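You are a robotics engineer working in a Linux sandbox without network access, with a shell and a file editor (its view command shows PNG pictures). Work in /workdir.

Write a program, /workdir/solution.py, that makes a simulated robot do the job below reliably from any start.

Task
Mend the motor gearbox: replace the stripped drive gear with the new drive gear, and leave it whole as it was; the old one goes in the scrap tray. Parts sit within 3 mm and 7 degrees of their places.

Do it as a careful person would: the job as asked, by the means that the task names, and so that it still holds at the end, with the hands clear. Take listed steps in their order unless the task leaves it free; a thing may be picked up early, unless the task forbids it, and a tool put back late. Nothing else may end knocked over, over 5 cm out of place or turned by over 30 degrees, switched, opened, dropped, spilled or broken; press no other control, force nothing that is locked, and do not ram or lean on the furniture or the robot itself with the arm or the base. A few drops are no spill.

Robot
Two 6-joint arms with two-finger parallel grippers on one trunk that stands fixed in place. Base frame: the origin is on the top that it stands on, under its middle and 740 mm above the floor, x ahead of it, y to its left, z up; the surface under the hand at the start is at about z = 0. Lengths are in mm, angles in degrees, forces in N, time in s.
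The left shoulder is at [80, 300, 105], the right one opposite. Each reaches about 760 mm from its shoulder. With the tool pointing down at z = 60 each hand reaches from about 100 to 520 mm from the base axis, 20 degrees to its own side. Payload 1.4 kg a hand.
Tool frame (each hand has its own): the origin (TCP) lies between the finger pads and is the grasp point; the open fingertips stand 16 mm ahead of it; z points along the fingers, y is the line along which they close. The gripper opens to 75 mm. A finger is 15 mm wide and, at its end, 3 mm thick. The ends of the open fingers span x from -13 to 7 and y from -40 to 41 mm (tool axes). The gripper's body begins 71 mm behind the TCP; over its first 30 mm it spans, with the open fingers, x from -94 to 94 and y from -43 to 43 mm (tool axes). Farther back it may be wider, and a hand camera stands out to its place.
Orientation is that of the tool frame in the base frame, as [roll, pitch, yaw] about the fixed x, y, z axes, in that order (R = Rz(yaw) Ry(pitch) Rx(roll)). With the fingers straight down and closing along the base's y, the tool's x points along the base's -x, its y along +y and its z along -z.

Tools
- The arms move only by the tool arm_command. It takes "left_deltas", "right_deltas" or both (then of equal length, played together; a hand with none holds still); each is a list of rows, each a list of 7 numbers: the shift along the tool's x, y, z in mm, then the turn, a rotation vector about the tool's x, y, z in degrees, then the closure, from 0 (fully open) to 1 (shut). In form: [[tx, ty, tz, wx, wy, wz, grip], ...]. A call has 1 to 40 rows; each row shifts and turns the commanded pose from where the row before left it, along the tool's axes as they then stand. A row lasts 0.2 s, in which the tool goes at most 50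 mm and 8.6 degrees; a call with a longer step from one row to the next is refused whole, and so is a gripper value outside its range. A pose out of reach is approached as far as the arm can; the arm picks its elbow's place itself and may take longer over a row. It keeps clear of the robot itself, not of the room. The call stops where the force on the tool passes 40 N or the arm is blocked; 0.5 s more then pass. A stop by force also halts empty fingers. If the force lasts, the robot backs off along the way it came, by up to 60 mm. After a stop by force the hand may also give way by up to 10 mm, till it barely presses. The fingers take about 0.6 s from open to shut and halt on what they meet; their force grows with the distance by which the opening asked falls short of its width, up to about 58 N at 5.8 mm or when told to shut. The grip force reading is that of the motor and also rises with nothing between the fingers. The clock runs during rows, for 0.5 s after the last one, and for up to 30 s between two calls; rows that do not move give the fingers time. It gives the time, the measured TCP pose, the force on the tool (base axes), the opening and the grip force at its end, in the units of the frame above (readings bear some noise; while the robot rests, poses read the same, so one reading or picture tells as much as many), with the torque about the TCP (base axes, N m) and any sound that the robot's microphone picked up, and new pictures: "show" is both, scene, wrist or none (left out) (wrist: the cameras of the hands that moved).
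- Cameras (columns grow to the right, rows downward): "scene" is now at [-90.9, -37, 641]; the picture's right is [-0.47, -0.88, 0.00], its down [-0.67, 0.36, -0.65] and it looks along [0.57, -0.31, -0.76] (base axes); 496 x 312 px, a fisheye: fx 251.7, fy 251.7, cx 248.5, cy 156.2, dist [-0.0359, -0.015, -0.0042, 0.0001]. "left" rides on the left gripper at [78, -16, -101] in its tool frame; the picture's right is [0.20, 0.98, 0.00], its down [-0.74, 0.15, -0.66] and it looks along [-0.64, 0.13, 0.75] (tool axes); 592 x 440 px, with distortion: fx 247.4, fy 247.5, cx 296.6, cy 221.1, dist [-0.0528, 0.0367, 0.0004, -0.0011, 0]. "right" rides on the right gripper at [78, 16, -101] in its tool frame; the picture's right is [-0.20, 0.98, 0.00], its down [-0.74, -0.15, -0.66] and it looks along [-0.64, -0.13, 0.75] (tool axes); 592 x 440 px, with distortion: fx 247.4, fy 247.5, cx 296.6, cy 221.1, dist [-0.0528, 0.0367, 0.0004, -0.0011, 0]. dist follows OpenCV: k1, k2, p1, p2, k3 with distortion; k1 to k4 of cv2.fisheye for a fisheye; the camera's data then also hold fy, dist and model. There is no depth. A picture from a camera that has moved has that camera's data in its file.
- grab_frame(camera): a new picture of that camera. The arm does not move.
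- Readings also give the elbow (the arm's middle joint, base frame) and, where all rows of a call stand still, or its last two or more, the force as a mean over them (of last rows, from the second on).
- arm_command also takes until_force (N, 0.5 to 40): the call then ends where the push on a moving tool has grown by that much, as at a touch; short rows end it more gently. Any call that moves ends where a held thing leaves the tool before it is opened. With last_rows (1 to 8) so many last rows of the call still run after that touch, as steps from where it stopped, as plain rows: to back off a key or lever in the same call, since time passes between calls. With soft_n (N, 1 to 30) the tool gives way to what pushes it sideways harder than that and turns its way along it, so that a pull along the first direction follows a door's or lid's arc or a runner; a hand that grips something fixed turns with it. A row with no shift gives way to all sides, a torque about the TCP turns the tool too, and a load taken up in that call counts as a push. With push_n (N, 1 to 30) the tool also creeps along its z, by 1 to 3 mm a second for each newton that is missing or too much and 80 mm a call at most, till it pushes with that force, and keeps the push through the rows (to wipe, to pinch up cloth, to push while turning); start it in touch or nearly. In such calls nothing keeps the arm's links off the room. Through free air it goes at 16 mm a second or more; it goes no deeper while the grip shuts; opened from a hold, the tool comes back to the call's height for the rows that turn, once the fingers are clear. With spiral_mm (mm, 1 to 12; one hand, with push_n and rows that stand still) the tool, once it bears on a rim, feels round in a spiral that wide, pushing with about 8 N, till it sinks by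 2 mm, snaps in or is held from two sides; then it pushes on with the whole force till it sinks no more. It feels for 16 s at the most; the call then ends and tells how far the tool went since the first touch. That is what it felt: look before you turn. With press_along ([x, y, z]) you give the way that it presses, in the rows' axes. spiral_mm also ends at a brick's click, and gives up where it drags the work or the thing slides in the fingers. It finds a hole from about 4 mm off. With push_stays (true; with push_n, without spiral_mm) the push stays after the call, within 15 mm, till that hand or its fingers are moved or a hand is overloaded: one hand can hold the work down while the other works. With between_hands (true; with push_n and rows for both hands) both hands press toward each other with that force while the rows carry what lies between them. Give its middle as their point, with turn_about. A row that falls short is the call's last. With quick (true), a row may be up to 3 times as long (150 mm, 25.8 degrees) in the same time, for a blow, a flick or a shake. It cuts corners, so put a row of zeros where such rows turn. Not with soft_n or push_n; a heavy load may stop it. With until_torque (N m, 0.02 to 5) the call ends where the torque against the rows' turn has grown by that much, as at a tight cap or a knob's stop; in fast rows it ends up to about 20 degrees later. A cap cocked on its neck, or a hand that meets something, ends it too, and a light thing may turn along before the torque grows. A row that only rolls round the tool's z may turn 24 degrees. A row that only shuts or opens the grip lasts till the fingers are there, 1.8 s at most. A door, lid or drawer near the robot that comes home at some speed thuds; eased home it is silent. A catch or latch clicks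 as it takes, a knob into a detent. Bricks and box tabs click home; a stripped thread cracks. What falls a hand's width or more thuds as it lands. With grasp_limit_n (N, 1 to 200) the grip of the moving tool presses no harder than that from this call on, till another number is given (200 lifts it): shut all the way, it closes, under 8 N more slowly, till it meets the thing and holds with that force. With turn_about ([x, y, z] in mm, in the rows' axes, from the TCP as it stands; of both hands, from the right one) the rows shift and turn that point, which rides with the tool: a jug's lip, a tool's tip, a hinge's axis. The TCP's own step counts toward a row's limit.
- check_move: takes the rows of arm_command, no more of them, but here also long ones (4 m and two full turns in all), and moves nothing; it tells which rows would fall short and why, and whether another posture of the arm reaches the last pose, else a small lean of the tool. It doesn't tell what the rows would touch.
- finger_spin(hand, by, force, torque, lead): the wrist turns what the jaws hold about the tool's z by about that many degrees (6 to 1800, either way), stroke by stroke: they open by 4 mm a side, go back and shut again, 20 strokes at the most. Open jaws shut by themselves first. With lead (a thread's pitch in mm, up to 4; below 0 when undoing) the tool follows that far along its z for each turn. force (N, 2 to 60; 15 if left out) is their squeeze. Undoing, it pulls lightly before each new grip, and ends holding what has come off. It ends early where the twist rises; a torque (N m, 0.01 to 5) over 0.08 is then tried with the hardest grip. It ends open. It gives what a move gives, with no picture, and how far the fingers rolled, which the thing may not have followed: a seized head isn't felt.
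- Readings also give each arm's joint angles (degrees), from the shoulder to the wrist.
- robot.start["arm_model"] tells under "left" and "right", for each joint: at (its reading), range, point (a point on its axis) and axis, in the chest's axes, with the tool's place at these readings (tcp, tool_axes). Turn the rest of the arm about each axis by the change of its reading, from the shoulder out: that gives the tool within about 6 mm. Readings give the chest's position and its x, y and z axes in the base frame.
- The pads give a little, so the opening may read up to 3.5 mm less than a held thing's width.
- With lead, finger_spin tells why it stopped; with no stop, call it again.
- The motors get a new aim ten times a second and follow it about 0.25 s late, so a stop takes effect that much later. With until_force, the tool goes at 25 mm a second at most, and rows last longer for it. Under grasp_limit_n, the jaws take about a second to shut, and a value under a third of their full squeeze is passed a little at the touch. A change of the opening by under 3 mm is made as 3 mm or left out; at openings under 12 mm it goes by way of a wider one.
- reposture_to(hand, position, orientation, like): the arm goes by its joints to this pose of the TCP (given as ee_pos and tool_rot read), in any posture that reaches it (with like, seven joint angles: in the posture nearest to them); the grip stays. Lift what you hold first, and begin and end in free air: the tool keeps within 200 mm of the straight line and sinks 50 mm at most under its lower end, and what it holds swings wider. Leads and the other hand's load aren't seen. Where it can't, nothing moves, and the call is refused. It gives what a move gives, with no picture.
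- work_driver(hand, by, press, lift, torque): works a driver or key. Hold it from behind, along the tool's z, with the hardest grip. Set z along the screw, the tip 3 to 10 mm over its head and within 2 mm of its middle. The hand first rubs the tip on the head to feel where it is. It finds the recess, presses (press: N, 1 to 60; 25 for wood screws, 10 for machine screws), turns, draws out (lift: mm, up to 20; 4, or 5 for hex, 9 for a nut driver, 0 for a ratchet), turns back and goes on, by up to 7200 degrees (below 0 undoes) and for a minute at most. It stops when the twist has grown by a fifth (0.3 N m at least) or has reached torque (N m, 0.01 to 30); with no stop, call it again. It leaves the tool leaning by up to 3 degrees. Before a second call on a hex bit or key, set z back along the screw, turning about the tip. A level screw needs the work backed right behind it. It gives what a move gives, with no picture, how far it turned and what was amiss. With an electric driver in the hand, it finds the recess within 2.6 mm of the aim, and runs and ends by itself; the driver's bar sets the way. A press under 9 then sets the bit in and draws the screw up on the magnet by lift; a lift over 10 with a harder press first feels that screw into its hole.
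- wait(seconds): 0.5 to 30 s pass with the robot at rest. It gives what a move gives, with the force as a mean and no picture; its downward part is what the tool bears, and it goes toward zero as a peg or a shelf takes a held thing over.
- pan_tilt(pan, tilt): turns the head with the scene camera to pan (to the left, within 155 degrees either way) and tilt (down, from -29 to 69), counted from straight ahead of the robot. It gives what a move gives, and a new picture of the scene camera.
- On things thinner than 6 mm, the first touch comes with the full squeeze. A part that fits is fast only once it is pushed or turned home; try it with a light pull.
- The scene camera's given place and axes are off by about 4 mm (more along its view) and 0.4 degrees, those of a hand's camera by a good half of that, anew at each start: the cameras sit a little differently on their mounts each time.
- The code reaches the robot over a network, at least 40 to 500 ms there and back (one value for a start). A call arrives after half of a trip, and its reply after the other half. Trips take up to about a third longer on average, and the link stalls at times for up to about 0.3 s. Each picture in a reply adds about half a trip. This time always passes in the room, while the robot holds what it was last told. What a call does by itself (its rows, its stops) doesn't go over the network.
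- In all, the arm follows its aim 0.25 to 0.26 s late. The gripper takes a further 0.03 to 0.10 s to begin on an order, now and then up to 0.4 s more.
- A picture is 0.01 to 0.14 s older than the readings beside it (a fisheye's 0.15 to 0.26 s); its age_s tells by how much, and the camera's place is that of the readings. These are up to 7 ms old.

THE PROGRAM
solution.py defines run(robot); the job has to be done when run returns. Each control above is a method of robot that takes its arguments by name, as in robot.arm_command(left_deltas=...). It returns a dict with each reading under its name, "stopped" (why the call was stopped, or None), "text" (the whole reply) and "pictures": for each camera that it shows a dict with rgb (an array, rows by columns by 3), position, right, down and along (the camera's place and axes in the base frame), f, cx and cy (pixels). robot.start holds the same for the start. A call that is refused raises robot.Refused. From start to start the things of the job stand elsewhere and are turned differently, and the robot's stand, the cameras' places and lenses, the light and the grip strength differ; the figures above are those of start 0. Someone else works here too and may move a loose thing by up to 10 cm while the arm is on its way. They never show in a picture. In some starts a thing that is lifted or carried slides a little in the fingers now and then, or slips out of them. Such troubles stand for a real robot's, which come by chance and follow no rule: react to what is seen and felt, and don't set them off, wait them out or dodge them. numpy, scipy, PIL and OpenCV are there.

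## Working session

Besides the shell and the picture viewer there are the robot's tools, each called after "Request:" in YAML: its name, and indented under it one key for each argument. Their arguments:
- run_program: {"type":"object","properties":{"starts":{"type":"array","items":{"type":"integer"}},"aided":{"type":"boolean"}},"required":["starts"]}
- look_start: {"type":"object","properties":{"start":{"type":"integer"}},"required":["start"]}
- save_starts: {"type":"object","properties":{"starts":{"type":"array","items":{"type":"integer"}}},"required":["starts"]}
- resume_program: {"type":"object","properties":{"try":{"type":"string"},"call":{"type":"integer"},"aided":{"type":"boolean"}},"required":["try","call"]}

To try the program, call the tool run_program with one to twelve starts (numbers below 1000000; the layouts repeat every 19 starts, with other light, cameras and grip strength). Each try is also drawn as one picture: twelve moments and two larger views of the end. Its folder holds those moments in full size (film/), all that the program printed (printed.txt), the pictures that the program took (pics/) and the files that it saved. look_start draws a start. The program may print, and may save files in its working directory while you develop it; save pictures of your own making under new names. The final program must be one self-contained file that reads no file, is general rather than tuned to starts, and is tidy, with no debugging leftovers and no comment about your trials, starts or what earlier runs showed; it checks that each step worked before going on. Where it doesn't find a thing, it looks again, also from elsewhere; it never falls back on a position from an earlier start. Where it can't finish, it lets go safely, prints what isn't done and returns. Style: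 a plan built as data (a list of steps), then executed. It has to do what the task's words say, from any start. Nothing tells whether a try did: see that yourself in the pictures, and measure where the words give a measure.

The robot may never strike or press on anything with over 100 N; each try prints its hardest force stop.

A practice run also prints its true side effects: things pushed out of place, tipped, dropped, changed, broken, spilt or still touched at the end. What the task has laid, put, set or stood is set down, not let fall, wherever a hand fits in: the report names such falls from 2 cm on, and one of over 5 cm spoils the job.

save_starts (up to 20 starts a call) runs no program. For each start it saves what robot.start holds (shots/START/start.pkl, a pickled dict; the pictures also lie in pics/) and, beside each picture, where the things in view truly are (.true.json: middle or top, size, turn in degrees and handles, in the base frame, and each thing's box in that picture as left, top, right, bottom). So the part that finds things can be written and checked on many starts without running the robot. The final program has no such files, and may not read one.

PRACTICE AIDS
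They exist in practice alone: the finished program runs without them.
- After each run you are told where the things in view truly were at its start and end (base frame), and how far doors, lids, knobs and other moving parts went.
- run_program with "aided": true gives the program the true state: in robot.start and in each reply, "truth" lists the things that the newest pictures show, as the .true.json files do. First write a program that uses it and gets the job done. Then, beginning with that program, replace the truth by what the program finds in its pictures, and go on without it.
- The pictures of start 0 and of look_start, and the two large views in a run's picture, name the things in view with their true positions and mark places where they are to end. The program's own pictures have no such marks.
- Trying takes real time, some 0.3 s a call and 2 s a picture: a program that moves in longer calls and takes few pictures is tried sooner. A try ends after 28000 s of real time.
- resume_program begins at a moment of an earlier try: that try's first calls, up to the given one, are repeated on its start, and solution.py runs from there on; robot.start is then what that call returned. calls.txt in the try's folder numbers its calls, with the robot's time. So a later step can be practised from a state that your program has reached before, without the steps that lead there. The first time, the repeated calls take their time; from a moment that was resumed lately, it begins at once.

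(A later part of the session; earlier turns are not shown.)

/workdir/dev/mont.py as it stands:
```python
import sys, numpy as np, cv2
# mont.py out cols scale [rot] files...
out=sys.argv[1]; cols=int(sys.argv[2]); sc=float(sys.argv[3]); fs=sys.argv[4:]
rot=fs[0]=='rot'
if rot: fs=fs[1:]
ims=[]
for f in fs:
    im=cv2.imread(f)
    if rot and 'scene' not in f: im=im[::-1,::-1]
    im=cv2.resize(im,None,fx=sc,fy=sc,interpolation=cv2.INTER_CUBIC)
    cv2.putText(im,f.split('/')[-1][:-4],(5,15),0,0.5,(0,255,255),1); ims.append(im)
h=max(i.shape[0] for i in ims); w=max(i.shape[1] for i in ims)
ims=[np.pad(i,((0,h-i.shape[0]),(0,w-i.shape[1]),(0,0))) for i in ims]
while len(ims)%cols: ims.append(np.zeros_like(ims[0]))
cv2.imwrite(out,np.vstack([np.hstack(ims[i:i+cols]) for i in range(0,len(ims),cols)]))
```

```bash
cd /workdir; cat runs/003_start2/printed.txt | cut -c1-220; ls runs/003_start2/pics/*.png | xargs -n1 basename | tr '\n' ' '; cat > dev/ld.py <<'E'
import pickle
def load(d):
    out=[]
    with open(d+'/log.pkl','rb') as f:
        while True:
            try: out.append(pickle.load(f))
            except EOFError: break
    return out
E
cd dev; python3 -c "
from ld import *
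L=load('../runs/003_start2')
for i,(t,r) in enumerate(L):
    ex=[l for l in r['text'].split('\n') if not any(l.startswith(p) for p in ('time_s','left_','right_','chest','head','left joints allow','right joints allow'))]
    print(i,t,[e[:400] for e in ex])
print(L[0][1].keys())
"
```

```text
a left t 1.6 aim [430. 200. 200.] err [-1.3  0.8 -6.8] [ 0.   1.4 -0.1] F [-0.4, 0.8, -0.1] w 74.9 q [16.2, 14.4, 0.0, 73.0, 69.8, 96.4, 14.8] None
leaf left t 2.8 aim [500. 200. 190.] err [-5.7 -0.3  0.2] [0.4 0.5 0.4] F [-2.2, -0.4, -0.4] w 74.9 q [13.4, 26.0, 0.0, 58.9, 67.8, 91.9, 3.2] None
leaf left t 4.0 aim [500. 110. 190.] err [-3.2  1.8 -0.8] [-0.2  0.5 -0.2] F [-1.6, 1.9, -0.8] w 74.9 q [24.7, 30.0, 0.0, 54.3, 65.0, 97.3, 12.6] None
x left t 5.9 aim [400. 250. 170.] err [ 3.  -1.4 -1.6] [ 0.1 -0.2 -0.1] F [-0.1, -1.0, -0.2] w 74.9 q [8.5, 7.9, 0.0, 86.1, 65.7, 89.6, -1.5] None
board left t 7.5 aim [383. 389. 130.] err [-2.4 -1.6  0.7] [-0.2 -0.4  0.1] F [-1.4, -2.3, -1.0] w 74.9 q [-14.9, 21.1, 0.0, 77.9, 78.7, 89.5, -4.8] None
board left t 8.8 aim [303. 389. 130.] err [ 1.5 -0.7  0.6] [-0.2  0.1 -0. ] F [0.9, 0.2, 1.1] w 74.9 q [-18.7, 5.1, 0.0, 97.8, 75.3, 89.5, -8.6] None
board left t 10.0 aim [223. 369. 100.] err [ 1.7 -0.6  0.8] [-0.1 -0.  -0. ] F [1.9, 0.7, 0.5] w 74.9 q [-20.4, -12.7, 0.0, 121.0, 69.8, 89.6, -10.4] None
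board left t 11.3 aim [223. 429.  60.] err [0.2 1.5 2.8] [0.6 0.  0.2] F [0.0, 0.6, 0.8] w 74.9 q [-36.5, -12.5, 0.0, 129.0, 54.2, 86.1, -26.0] None
board left t 12.5 aim [223. 309.  60.] err [ 3.  51.6  0.6] [-0.2 -0.5 -0.1] F [1.4, 0.3, 1.0] w 74.9 q [-19.7, -20.2, 0.0, 134.9, 55.0, 87.9, -9.6] None
board left t 14.2 aim [303. 419.  90.] err [-2.8 47.8 -0.3] [-0.3  0.6 -0.1] F [-1.1, -1.1, -0.1] w 74.9 q [-36.0, -2.5, 0.0, 114.7, 50.3, 81.5, -24.7] None
x left t 16.0 aim [273. 289. 160.] err [-0.7 52.8 -3.5] [0.  0.6 0.6] F [-0.6, 0.1, -1.7] w 74.9 q [-13.9, -17.6, 0.0, 111.6, 71.8, 76.5, -41.6] None
gb left t 18.2 aim [173.7 136.  160. ] err [-0.9 51.8  0.3] [-0.1  0.6 -0. ] F [0.7, 0.8, 0.3] w 74.9 q [43.2, -32.2, 0.0, 119.2, 73.8, 85.5, -11.2] None
gb left t 19.5 aim [190.8 111.3  90. ] err [ 1.4 50.1  3.5] [-0.5  0.1  0.1] F [0.2, -0.6, 0.4] w 74.9 q [45.2, -27.5, 0.0, 132.3, 55.2, 86.2, -9.2] None
gb left t 20.7 aim [190.8 111.3 120. ] err [  1.1  50.  -14.2] [11.8  8.   0.2] F [-0.2, -0.8, 0.6] w 74.9 q [43.9, -38.3, 0.0, 136.9, 51.2, 84.5, -9.8] None
gb left t 22.0 aim [196.5 103.1 180. ] err [  7.7  39.4 -22.1] [11.6  8.2  0.1] F [-0.8, 0.2, -1.4] w 74.9 q [45.2, -31.2, 0.0, 122.1, 58.6, 84.9, -8.5] None
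gb left t 23.2 aim [196.5 103.1 250. ] err [ 18.1  26.6 -23.8] [11.4  8.1 -0. ] F [-0.4, 1.2, -1.3] w 74.9 q [47.5, -9.5, 0.0, 88.9, 84.7, 87.7, -7.4] None
gb left t 24.5 aim [236.4  45.6 250. ] err [ 14.   30.  -39.9] [11.6  8.5 -0.1] F [-0.4, 1.8, -1.3] w 74.9 q [49.5, 5.2, 0.0, 78.7, 82.7, 88.3, -5.5] None
gb left t 25.5 aim [264.9   4.5 240. ] err [ 12.7  33.1 -49.9] [11.5  8.5 -0.1] F [-0.9, 2.1, -1.0] w 74.9 q [50.2, 14.3, 0.0, 72.7, 79.4, 88.5, -4.8] None
x left t 27.4 aim [156.6 160.6 250. ] err [ 41.6  -9.5 -16.6] [11.5  7.6 -0.1] F [-0.1, -0.7, 1.1] w 74.9 q [47.1, -14.4, 0.0, 90.9, 87.4, 88.0, -8.0] None
spare right t 29.4 aim [372. -99. 100.] err [-0.5 -0.9  1.5] [ 0.4 -0.2 -0.5] F [-0.4, -0.8, -0.2] w 74.9 q [32.6, 32.2, 0.0, 68.4, 79.0, 89.8, 0.3] None
spare right t 30.7 aim [405.6 -77.3  55. ] err [-3.1 -1.8  3.4] [ 0.2  0.1 -0.5] F [0.1, -0.6, 1.5] w 74.9 q [32.7, 42.8, 0.0, 60.9, 76.3, 89.8, 0.4] None
spare right t 32.3 aim [372. -99.  55.] err [ 1.1  0.5 -1.2] [-0.1  0.5 -0.1] F [0.7, 1.5, -0.4] w 74.9 q [32.7, 7.3, 0.0, 115.4, 27.7, 89.8, 0.1] None
x right t 33.9 aim [372. -99. 150.] err [-1.3 -1.4 -1.7] [ 0.1 -0.1 -0.1] F [-1.5, -1.4, -0.6] w 74.9 q [32.7, 12.6, 0.0, 85.2, 62.1, 90.0, 0.0] None
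gb right t 36.0 aim [187.7 -19.9 160. ] err [ 1.6  0.8 -2. ] [0.  0.1 0.1] F [0.3, 1.1, 0.6] w 74.9 q [65.2, -0.4, 0.0, 97.3, 63.1, 89.8, -0.4] None
gb right t 36.9 aim [200.1   7.4  90. ] err [ -8.1 -18.9  58.5] [ 1.1 -0.4  0.2] F [0.2, 1.3, 0.5] w 74.9 q [65.3, 0.0, 0.0, 99.4, 59.5, 89.8, -0.3] None
gb right t 38.3 aim [200.1   7.4  70. ] err [ -9.5 -20.   51.9] [-0.2  0.4  0.1] F [0.4, 1.4, 0.5] w 74.9 q [65.3, -20.5, 0.0, 130.8, 25.1, 89.6, 0.0] None
gb right t 39.9 aim [204.3  16.5 170. ] err [ -9.1 -21.2  49.5] [0.3 0.1 0. ] F [-0.1, -1.5, -1.6] w 74.9 q [65.3, -17.4, 0.0, 106.7, 45.5, 89.7, 0.0] None
gb right t 41.1 aim [175.2 -47.2 200. ] err [ -8.5 -18.9  46.8] [-0.4  0.1  0.5] F [0.1, 0.8, -0.9] w 74.9 q [65.3, -28.6, 0.0, 105.9, 58.0, 89.5, -0.6] None
x left t 43.6 aim [330. 120. 290.] err [ 40.  -10.4 -51.2] [11.7  8.2 -0.5] F [-0.9, 1.7, -2.4] w 74.9 q [42.0, 10.5, 0.0, 70.4, 75.3, 120.8, 30.2] None
fing right t 45.4 aim [320.  30. 280.] err [-43.6 -39.8  32.7] [-0.1 -0.2 -3.6] F [-1.1, -1.0, -1.9] w 74.9 q [46.6, 2.7, 0.0, 64.9, 71.5, 69.6, -22.2] None
fing right t 46.2 aim [330.  40. 250.] err [-53.6 -49.7  62.9] [ -0.3  -0.1 -13.5] F [-1.2, -0.6, -0.8] w 74.9 q [46.6, 3.0, 0.0, 64.4, 71.9, 69.6, -22.2] None
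000_left.png 000_right.png 000_scene.png 002_left.png 003_left.png 006_left.png 007_left.png 008_left.png 009_left.png 011_left.png 012_left.png 014_left.png 016_left.png 017_left.png 018_left.png 019_left.png 020_left.png 022_left.png 023_left.png 024_right.png 025_right.png 027_right.png 028_right.png 029_right.png 031_right.png 032_right.png 033_right.png 034_right.png 037_right.png 038_right.png 0 a []
1 leaf []
2 leaf []
3 x []
4 board []
5 board []
6 board []
7 board []
8 board ["left hand out of reach, approached as far as the arm can: row 3 (row 3: the arm would meet the robot's body; short by 20.0 mm and 0.0 degrees)"]
9 board []
10 x []
11 gb []
12 gb []
13 gb ["left hand out of reach, approached as far as the arm can: row 3 (row 3: the arm would meet the robot's body; short by 7.0 mm and 6.0 degrees)"]
14 gb []
15 gb []
16 gb []
17 gb []
18 x ['left hand out of reach, approached as far as the arm can: row 6 (row 6: joint 4 at its end (1 is at the shoulder); short by 10.0 mm and 0.0 degrees)']
19 spare []
20 spare []
21 spare []
22 x []
23 gb []
24 gb ['right hand out of reach, approached as far as the arm can: row 1 (row 1: the arm would meet the other arm; short by 5.0 mm and 0.0 degrees)']
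25 gb []
26 gb []
27 gb []
28 x []
29 fing ['right hand out of reach, approached as far as the arm can: row 6 (row 6: the arm would meet the other arm; short by 14.0 mm and 1.0 degrees)']
30 fing ['right hand out of reach, approached as far as the arm can: row 1 (row 1: the arm would meet the other arm; short by 15.0 mm and 5.0 degrees)']
dict_keys(['stopped', 'text', 'time_s', 'left_ee_pos', 'left_tool_rot', 'left_contact_force', 'left_ft_torque', 'left_grip_width', 'left_grasp_force', 'left_joint angles', 'left_elbow', 'right_ee_pos', 'right_tool_rot', 'right_contact_force', 'right_ft_torque', 'right_grip_width', 'right_grasp_force', 'right_joint angles', 'right_elbow', "left joints allow a turn about the tool's z of", 'chest position', 'chest axes', 'head pan, tilt', 'truth', 'pictures'])
```

```bash
cd /workdir; P=runs/003_start2/pics; python3 dev/mont.py /tmp/a.png 2 1.5 rot $P/002_left.png $P/003_left.png $P/006_left.png $P/007_left.png;  python3 dev/mont.py /tmp/b.png 3 1 rot $P/008_left.png $P/009_left.png $P/011_left.png $P/016_left.png $P/017_left.png $P/018_left.png $P/020_left.png $P/022_left.png $P/023_left.png; python3 dev/mont.py /tmp/c.png 3 1 rot $P/024_right.png $P/025_right.png $P/027_right.png $P/029_right.png $P/031_right.png $P/032_right.png  $P/033_right.png $P/037_right.png $P/038_right.png
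```

```text
(no output)
```

View /tmp/a.png

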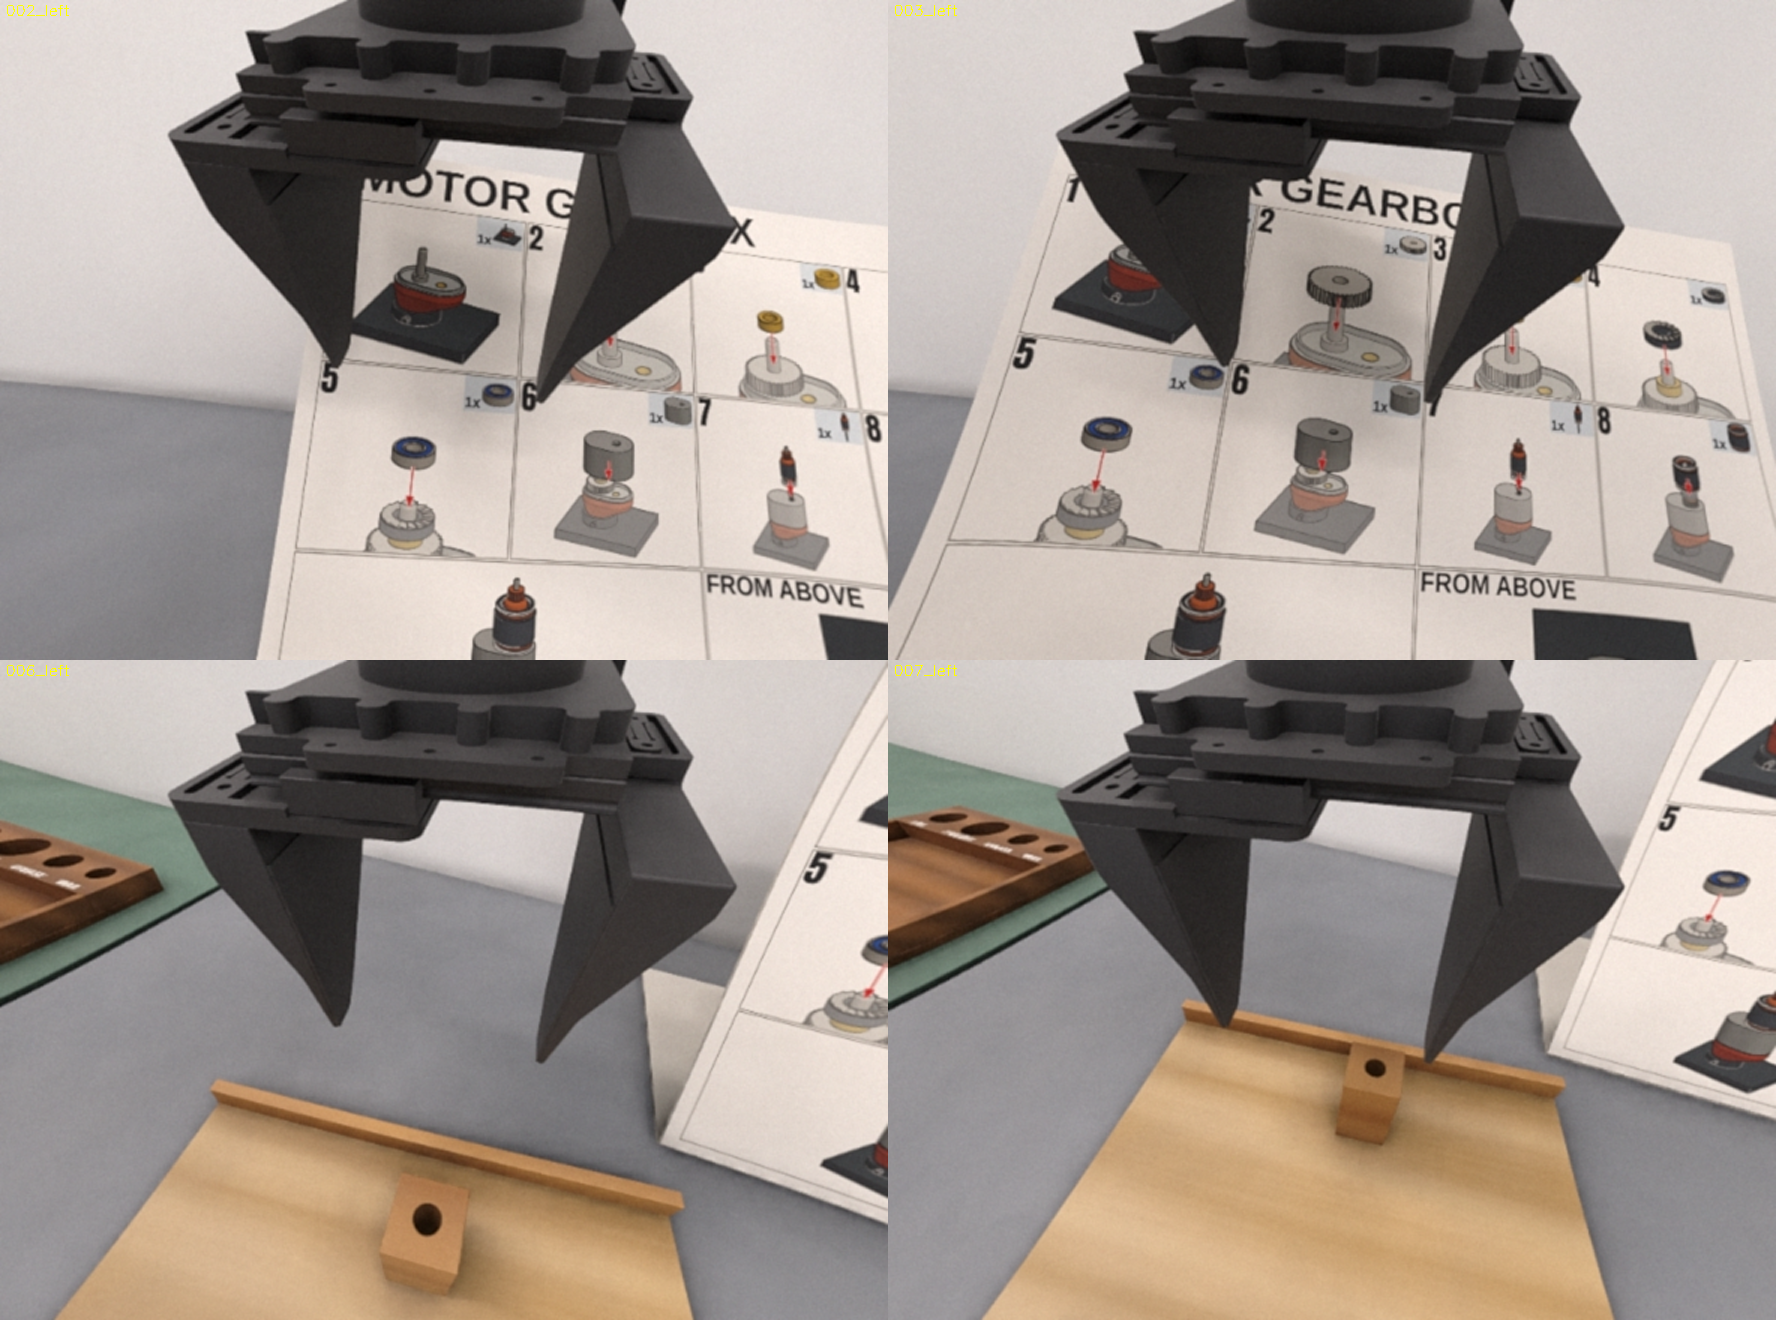

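View /tmp/b.png

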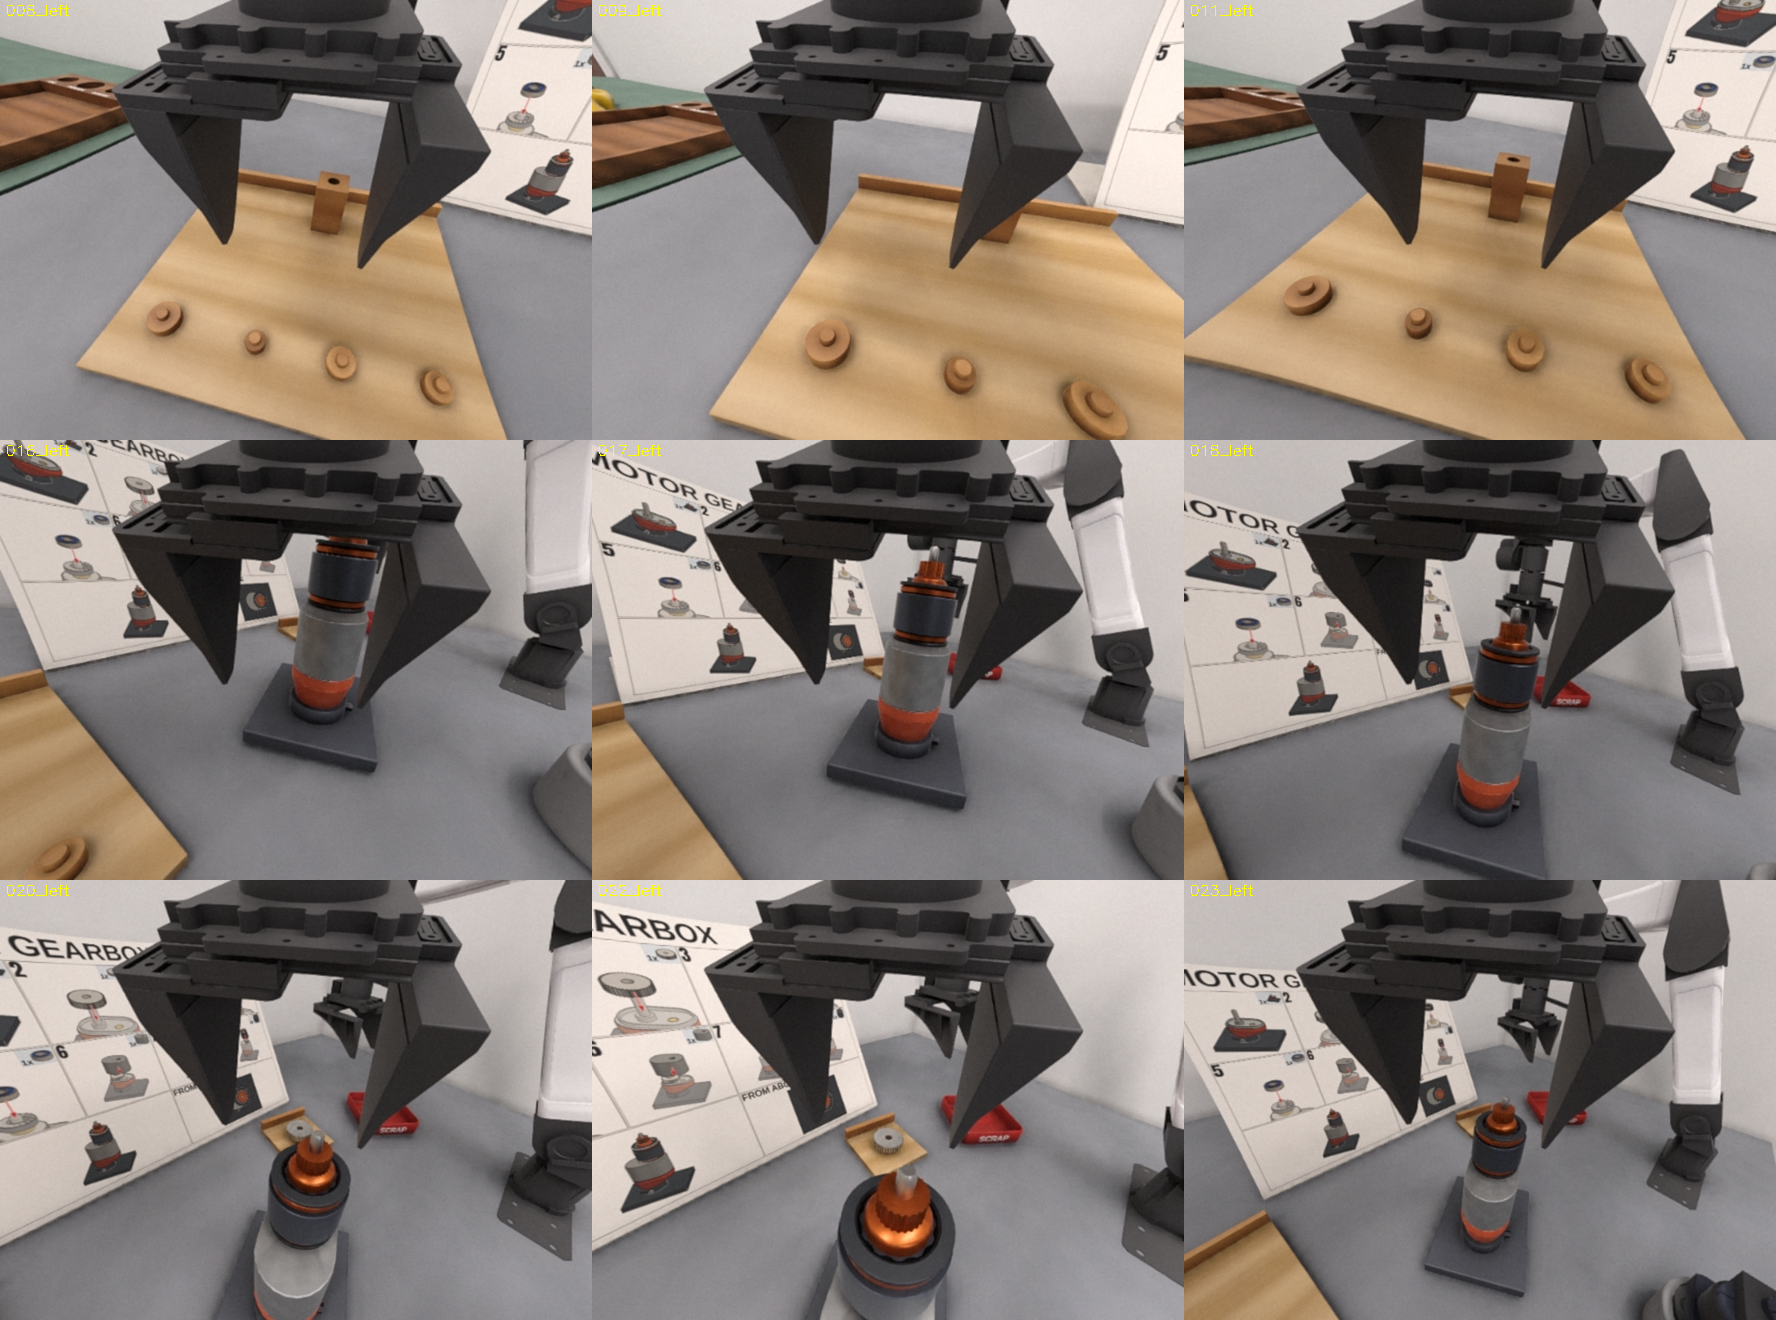

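View /tmp/c.png

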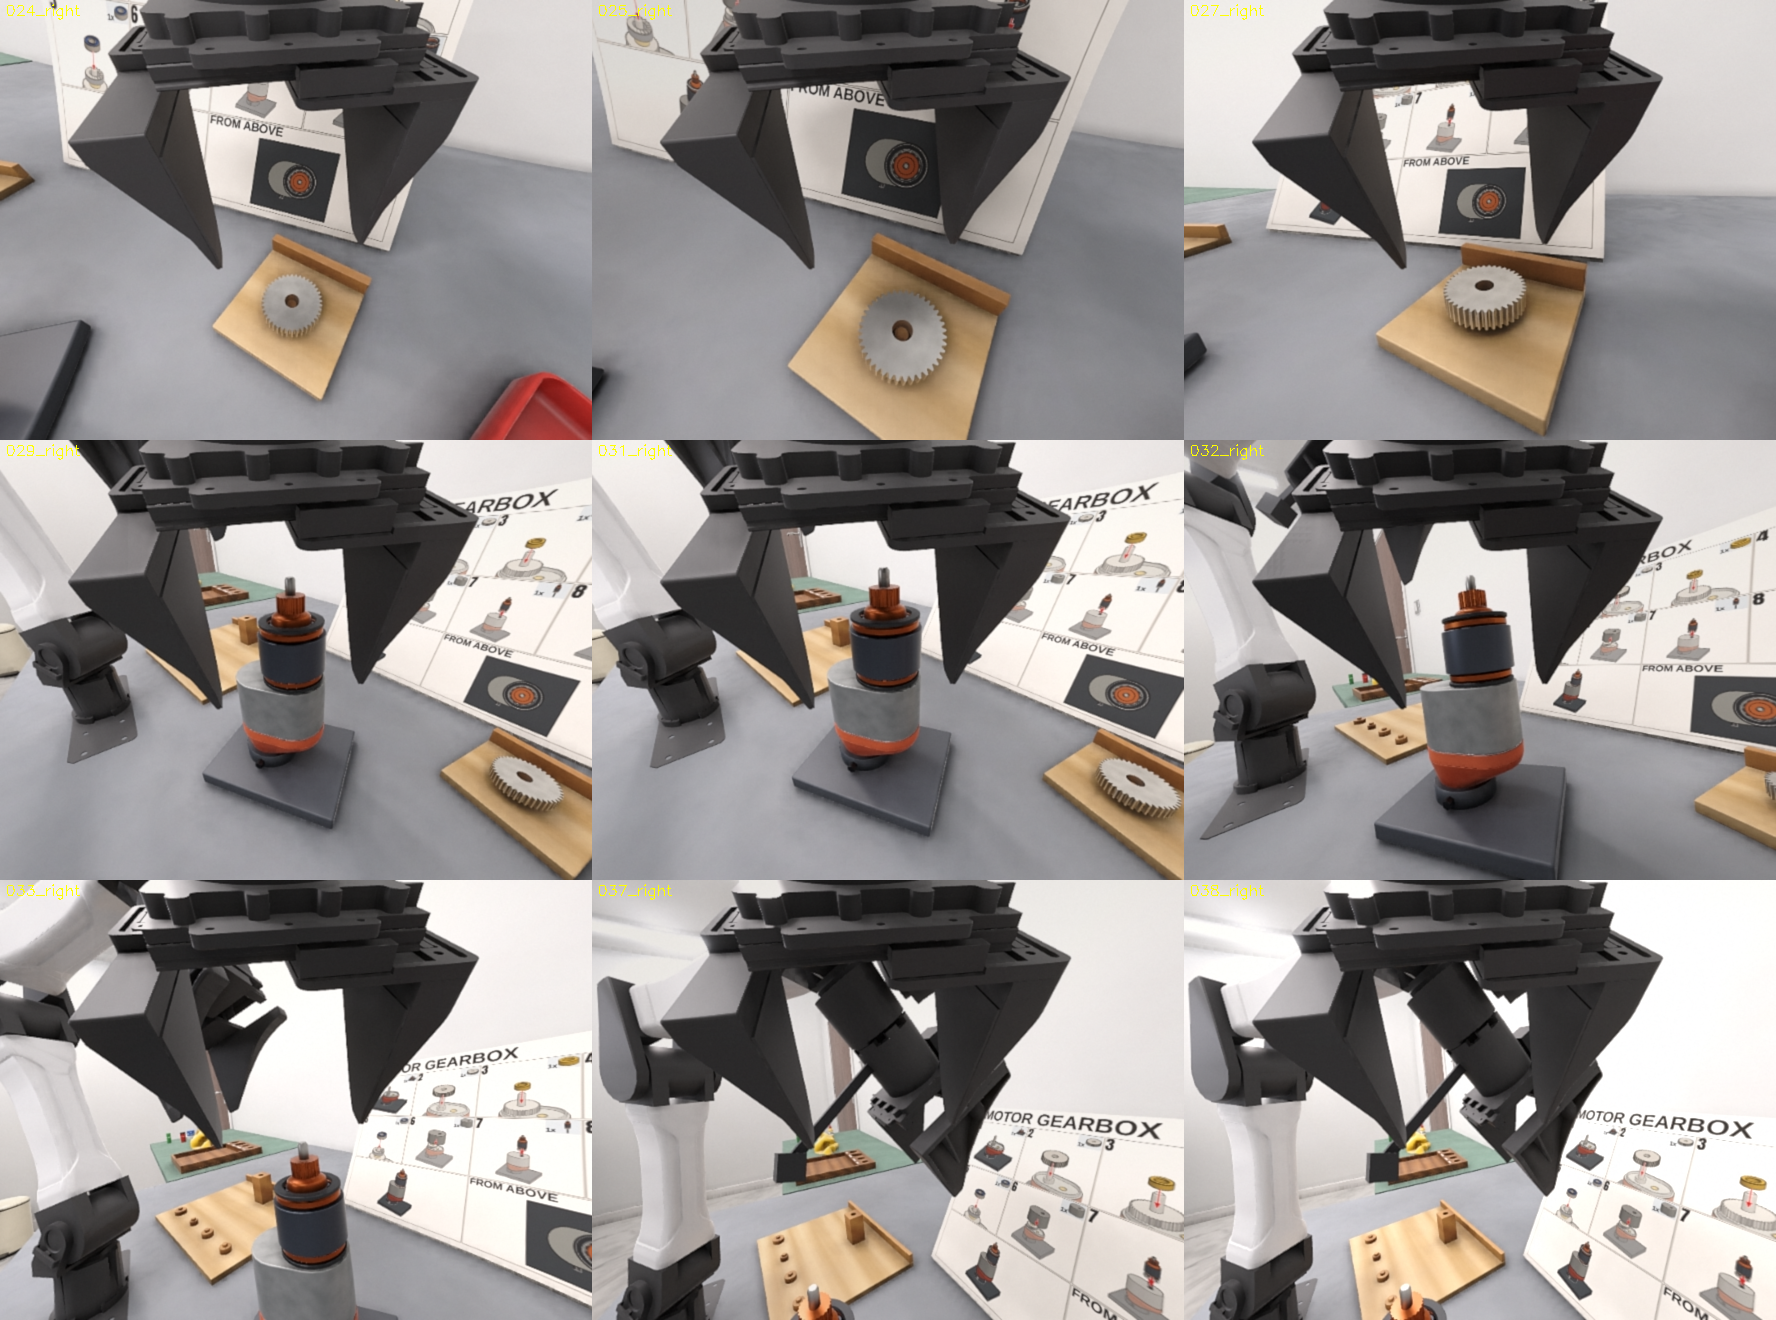

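```bash
cd /workdir/dev; cat > geo.py <<'E'
import numpy as np, cv2
from scipy.spatial.transform import Rotation as Rot
np.set_printoptions(suppress=True,linewidth=200,precision=2)
def rpy(r): return Rot.from_euler('xyz', r, degrees=True).as_matrix()
def rz(a): return Rot.from_euler('z',a,degrees=True).as_matrix()
def campose(p):
    R=np.array([p['right'],p['down'],p['along']]).T
    return Rot.from_matrix(R).as_matrix(), np.array(p['position'],float)
def proj(p,X,pose=None):
    R,t=campose(p) if pose is None else pose
    c=(np.asarray(X,float)-t)@R; k=p['dist']
    if p['model']=='fisheye':
        r=np.hypot(c[:,0],c[:,1]); th=np.arctan2(r,c[:,2]); s=th*(1+k[0]*th**2+k[1]*th**4+k[2]*th**6+k[3]*th**8)/np.maximum(r,1e-9)
        x,y=c[:,0]*s,c[:,1]*s
    else:
        z=np.maximum(c[:,2],1); a,b=c[:,0]/z,c[:,1]/z; r2=np.minimum(a*a+b*b,4); s=1+k[0]*r2+k[1]*r2**2+k[4]*r2**3
        x=a*s+2*k[2]*a*b+k[3]*(r2+2*a*a); y=b*s+k[2]*(r2+2*b*b)+2*k[3]*a*b
    return np.c_[p['cx']+p['f']*x,p['cy']+p['fy']*y]
def ray(p,uv,pose=None):
    R,t=campose(p) if pose is None else pose
    K=np.array([[p['f'],0,p['cx']],[0,p['fy'],p['cy']],[0,0,1]]); uv=np.asarray(uv,float).reshape(-1,1,2)
    n=(cv2.fisheye.undistortPoints(uv,K,np.array(p['dist'])) if p['model']=='fisheye' else cv2.undistortPoints(uv,K,np.array(p['dist']))).reshape(-1,2)
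    d=np.c_[n,np.ones(len(n))]@R.T
    return d/np.linalg.norm(d,axis=1)[:,None]
def circ(c,r,n=60):
    a=np.linspace(0,2*np.pi,n); return np.array(c)+np.c_[r*np.cos(a),r*np.sin(a),0*a]
def rect(c,sx,sy,yaw,z,n=12):
    P=np.array([[-1,-1],[1,-1],[1,1],[-1,1],[-1,-1]])*[sx/2,sy/2]
    Q=np.vstack([np.linspace(P[i],P[i+1],n) for i in range(4)])
    return np.c_[Q,np.full(len(Q),z)]@rz(yaw).T+[c[0],c[1],0]
def draw(im,uv,sc=1,col=(0,255,0)):
    uv=np.clip((uv+0.5)*sc-0.5,-5000,5000)
    cv2.polylines(im,[np.round(uv*16).astype(np.int32)],False,col,1,cv2.LINE_AA,4)
E
cat > /tmp/o.py <<'E'
import sys; sys.path.insert(0,'/workdir/dev')
from geo import *; from ld import *
L=load('/workdir/runs/003_start2')
print(L[4][1]['truth'])
ims=[]
for i in (5,6,12,15,19,20,23,25,17):
    r=L[i][1]; side=list(r['pictures'])[0]; p=r['pictures'][side]; im=p['rgb'][:,:,::-1].copy()
    Rt=rpy(r[side+'_tool_rot']); R,t=campose(p); print(Rt.T@(t-r[side+'_ee_pos']), (Rt.T@R).ravel().round(4))
    for X in [rect((225,62),132,110,-57,12),rect((273,369),270,230,-81,10),rect((377,-100),90,90,-99,10),circ((372,-99,27),21),circ((232,51,162),27),circ((232,51,110),27)]:
        if ((X-t)@R)[:,2].min()>10: draw(im,proj(p,X))
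    ims.append(im[::-1,::-1])
cv2.imwrite('/tmp/a.png',np.vstack([np.hstack(ims[i:i+3]) for i in (0,3,6)]))
E
python3 /tmp/o.py
```

```text
[{'name': 'drill gear case', 'centre': [225.0, 62.0, 51.0], 'size': [132.0, 110.0, 102.0], 'yaw': -57.0, 'tilt': 0, 'foot_top_z': [0.0, 103.0]}, {'name': 'drive gear', 'centre': [372.0, -99.0, 22.0], 'size': [43.0, 42.0, 10.0], 'yaw': -99.0, 'tilt': 0, 'foot_top_z': [17.0, 27.0]}, {'name': 'armature', 'centre': [232.0, 51.0, 125.0], 'size': [34.0, 34.0, 138.0], 'yaw': -57.0, 'tilt': 0, 'foot_top_z': [56.0, 194.0]}, {'name': 'field coil', 'centre': [232.0, 51.0, 136.0], 'size': [55.0, 54.0, 52.0], 'yaw': -57.0, 'tilt': 0, 'foot_top_z': [110.0, 162.0]}, {'name': 'gear cover', 'centre': [225.0, 62.0, 86.0], 'size': [79.0, 56.0, 48.0], 'yaw': -57.0, 'tilt': 0, 'foot_top_z': [62.0, 110.0]}, {'name': 'scrap', 'top': [316.0, -274.0, 4.0], 'size': [104.0, 104.0], 'yaw': -126.0}, {'name': 'scrap tray', 'centre': [316.0, -274.0, 14.0], 'size': [110.0, 110.0, 28.0], 'yaw': -126.0, 'tilt': 0, 'foot_top_z': [0.0, 28.0]}, {'name': 'strip-down board', 'centre': [273.0, 369.0, 33.0], 'size': [270.0, 230.0, 65.0], 'yaw': -81.0, 'tilt': 0, 'foot_top_z': [0.0, 65.0]}, {'name': 'spares board', 'centre': [377.0, -100.0, 13.0], 'size': [90.0, 90.0, 25.0], 'yaw': -99.0, 'tilt': 0, 'foot_top_z': [0.0, 25.0]}, {'name': 'gearbox leaflet', 'centre': [552.0, 49.0, 133.0], 'size': [420.0, 193.0, 265.0], 'yaw': -87.0, 'tilt': 0, 'foot_top_z': [0.0, 265.0]}]
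[ 78.28 -15.82 -99.3 ] [ 0.2  -0.74 -0.64  0.98  0.15  0.14 -0.   -0.66  0.75]
[ 78.23 -15.83 -99.56] [ 0.2  -0.74 -0.64  0.98  0.15  0.13 -0.   -0.66  0.75]
[  78.78  -16.19 -100.04] [ 0.2  -0.74 -0.64  0.98  0.15  0.13 -0.   -0.66  0.75]
[ 78.64 -16.16 -99.58] [ 0.2  -0.74 -0.64  0.98  0.15  0.13 -0.   -0.66  0.75]
[ 77.68  15.23 -99.19] [-0.2  -0.74 -0.64  0.98 -0.15 -0.13 -0.   -0.66  0.75]
[ 77.73  14.94 -99.65] [-0.2  -0.74 -0.64  0.98 -0.15 -0.13 -0.   -0.66  0.75]
[ 78.86  15.1  -99.76] [-0.2  -0.74 -0.64  0.98 -0.15 -0.13 -0.   -0.66  0.75]
[  79.35   14.99 -100.09] [-0.2  -0.74 -0.64  0.98 -0.15 -0.13 -0.   -0.66  0.75]
[ 79.08 -16.17 -99.35] [ 0.2  -0.74 -0.64  0.98  0.15  0.13 -0.   -0.66  0.75]
```

View /tmp/a.png

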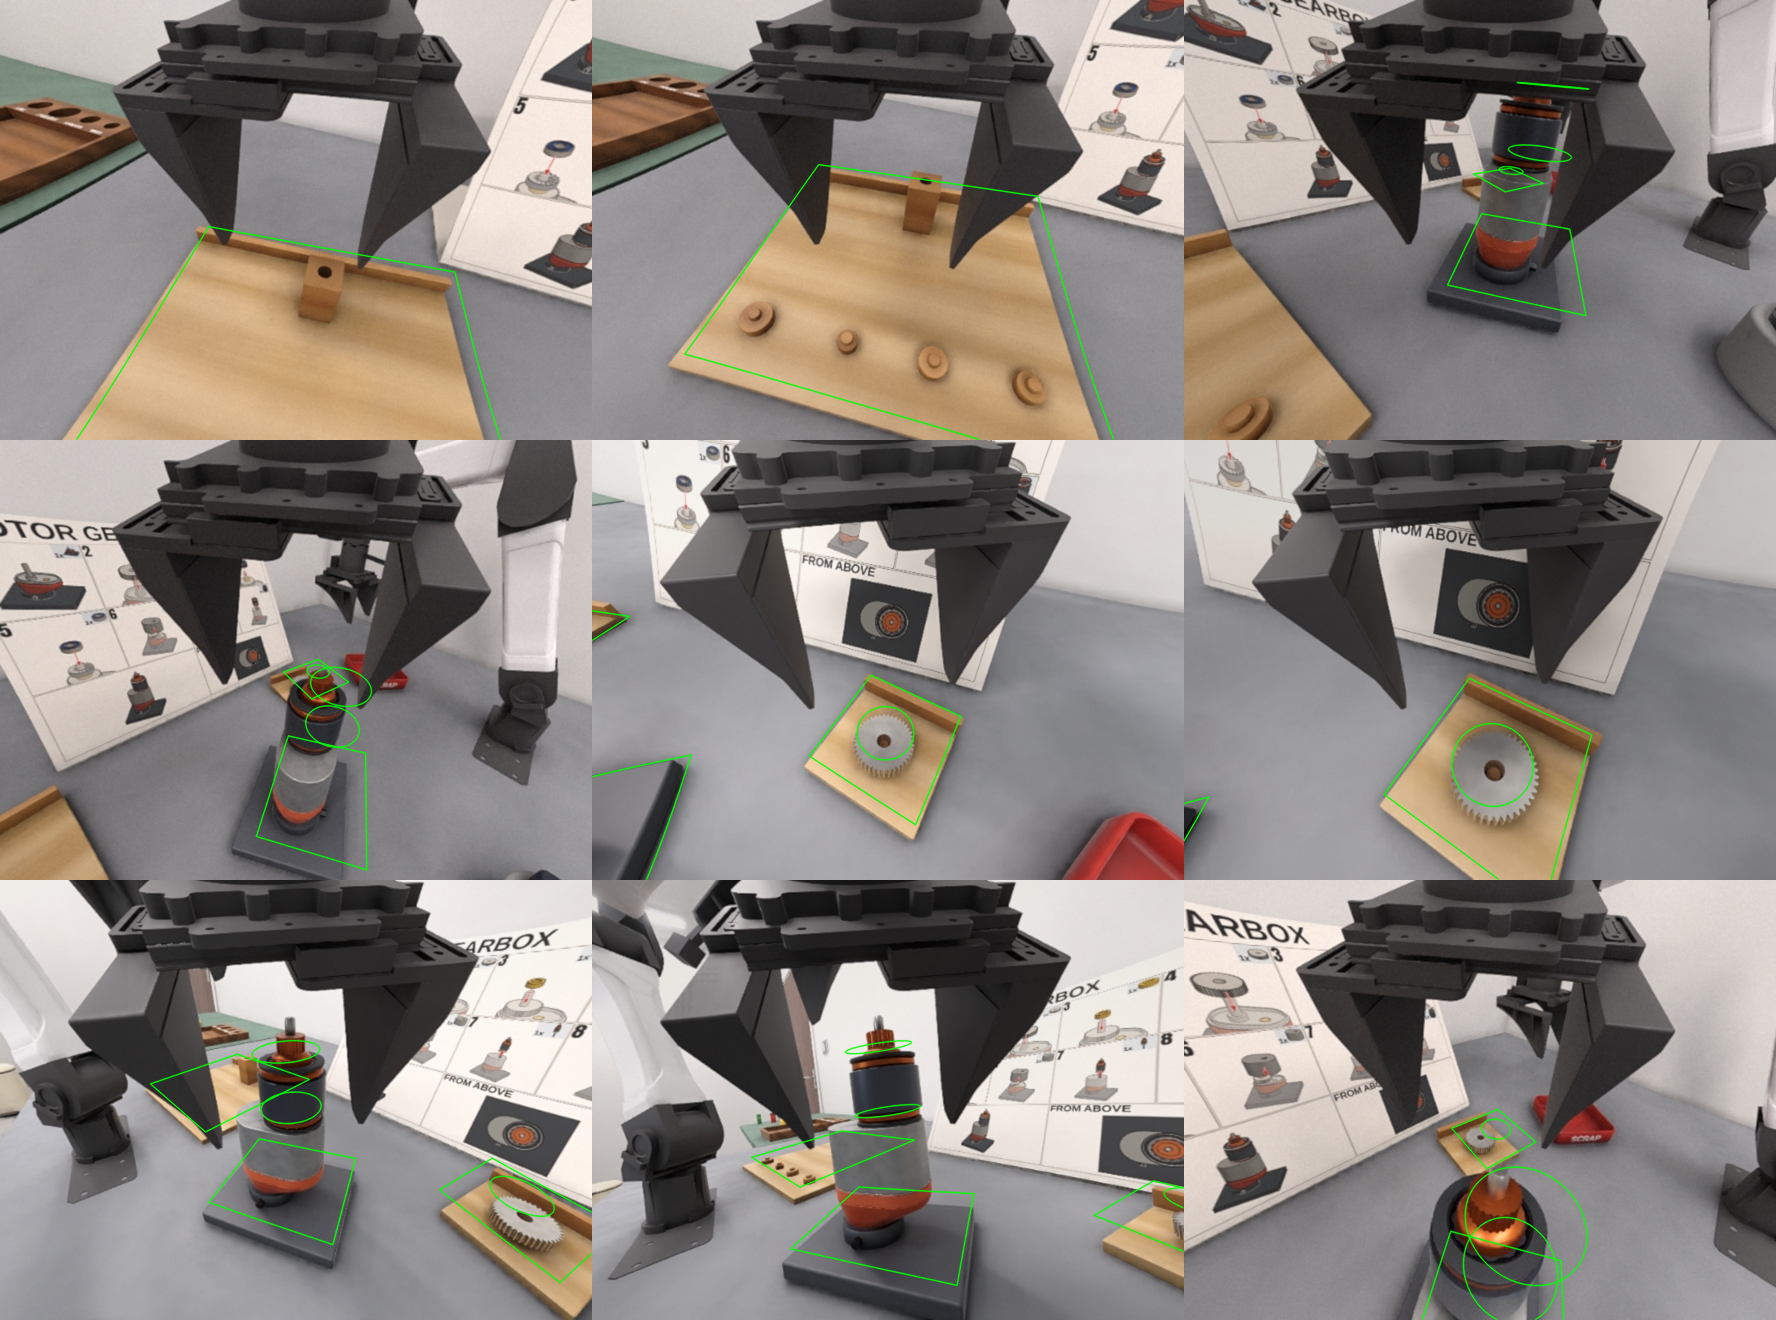

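```bash
cd /workdir; cat > dev/crop.py <<'E'
import sys, numpy as np, cv2
# crop.py out scale gamma file:x0,y0,x1,y1 ...   (coordinates in the upright picture)
out=sys.argv[1]; sc=float(sys.argv[2]); g=float(sys.argv[3]); ims=[]
for a in sys.argv[4:]:
    f,b=a.split(':'); x0,y0,x1,y1=map(int,b.split(','))
    im=cv2.imread(f)
    if 'scene' not in f: im=im[::-1,::-1]
    im=cv2.resize(im[y0:y1,x0:x1],None,fx=sc,fy=sc,interpolation=cv2.INTER_CUBIC)
    ims.append((255*(im/255.)**g).astype(np.uint8))
h=max(i.shape[0] for i in ims)
cv2.imwrite(out,np.hstack([np.pad(i,((0,h-i.shape[0]),(0,4),(0,0))) for i in ims]))
E
P=runs/003_start2/pics; python3 dev/crop.py /tmp/a.png 3.4 0.7 $P/032_right.png:180,120,400,440 $P/029_right.png:195,120,365,400 $P/017_left.png:225,95,385,380
```

```text
(no output)
```

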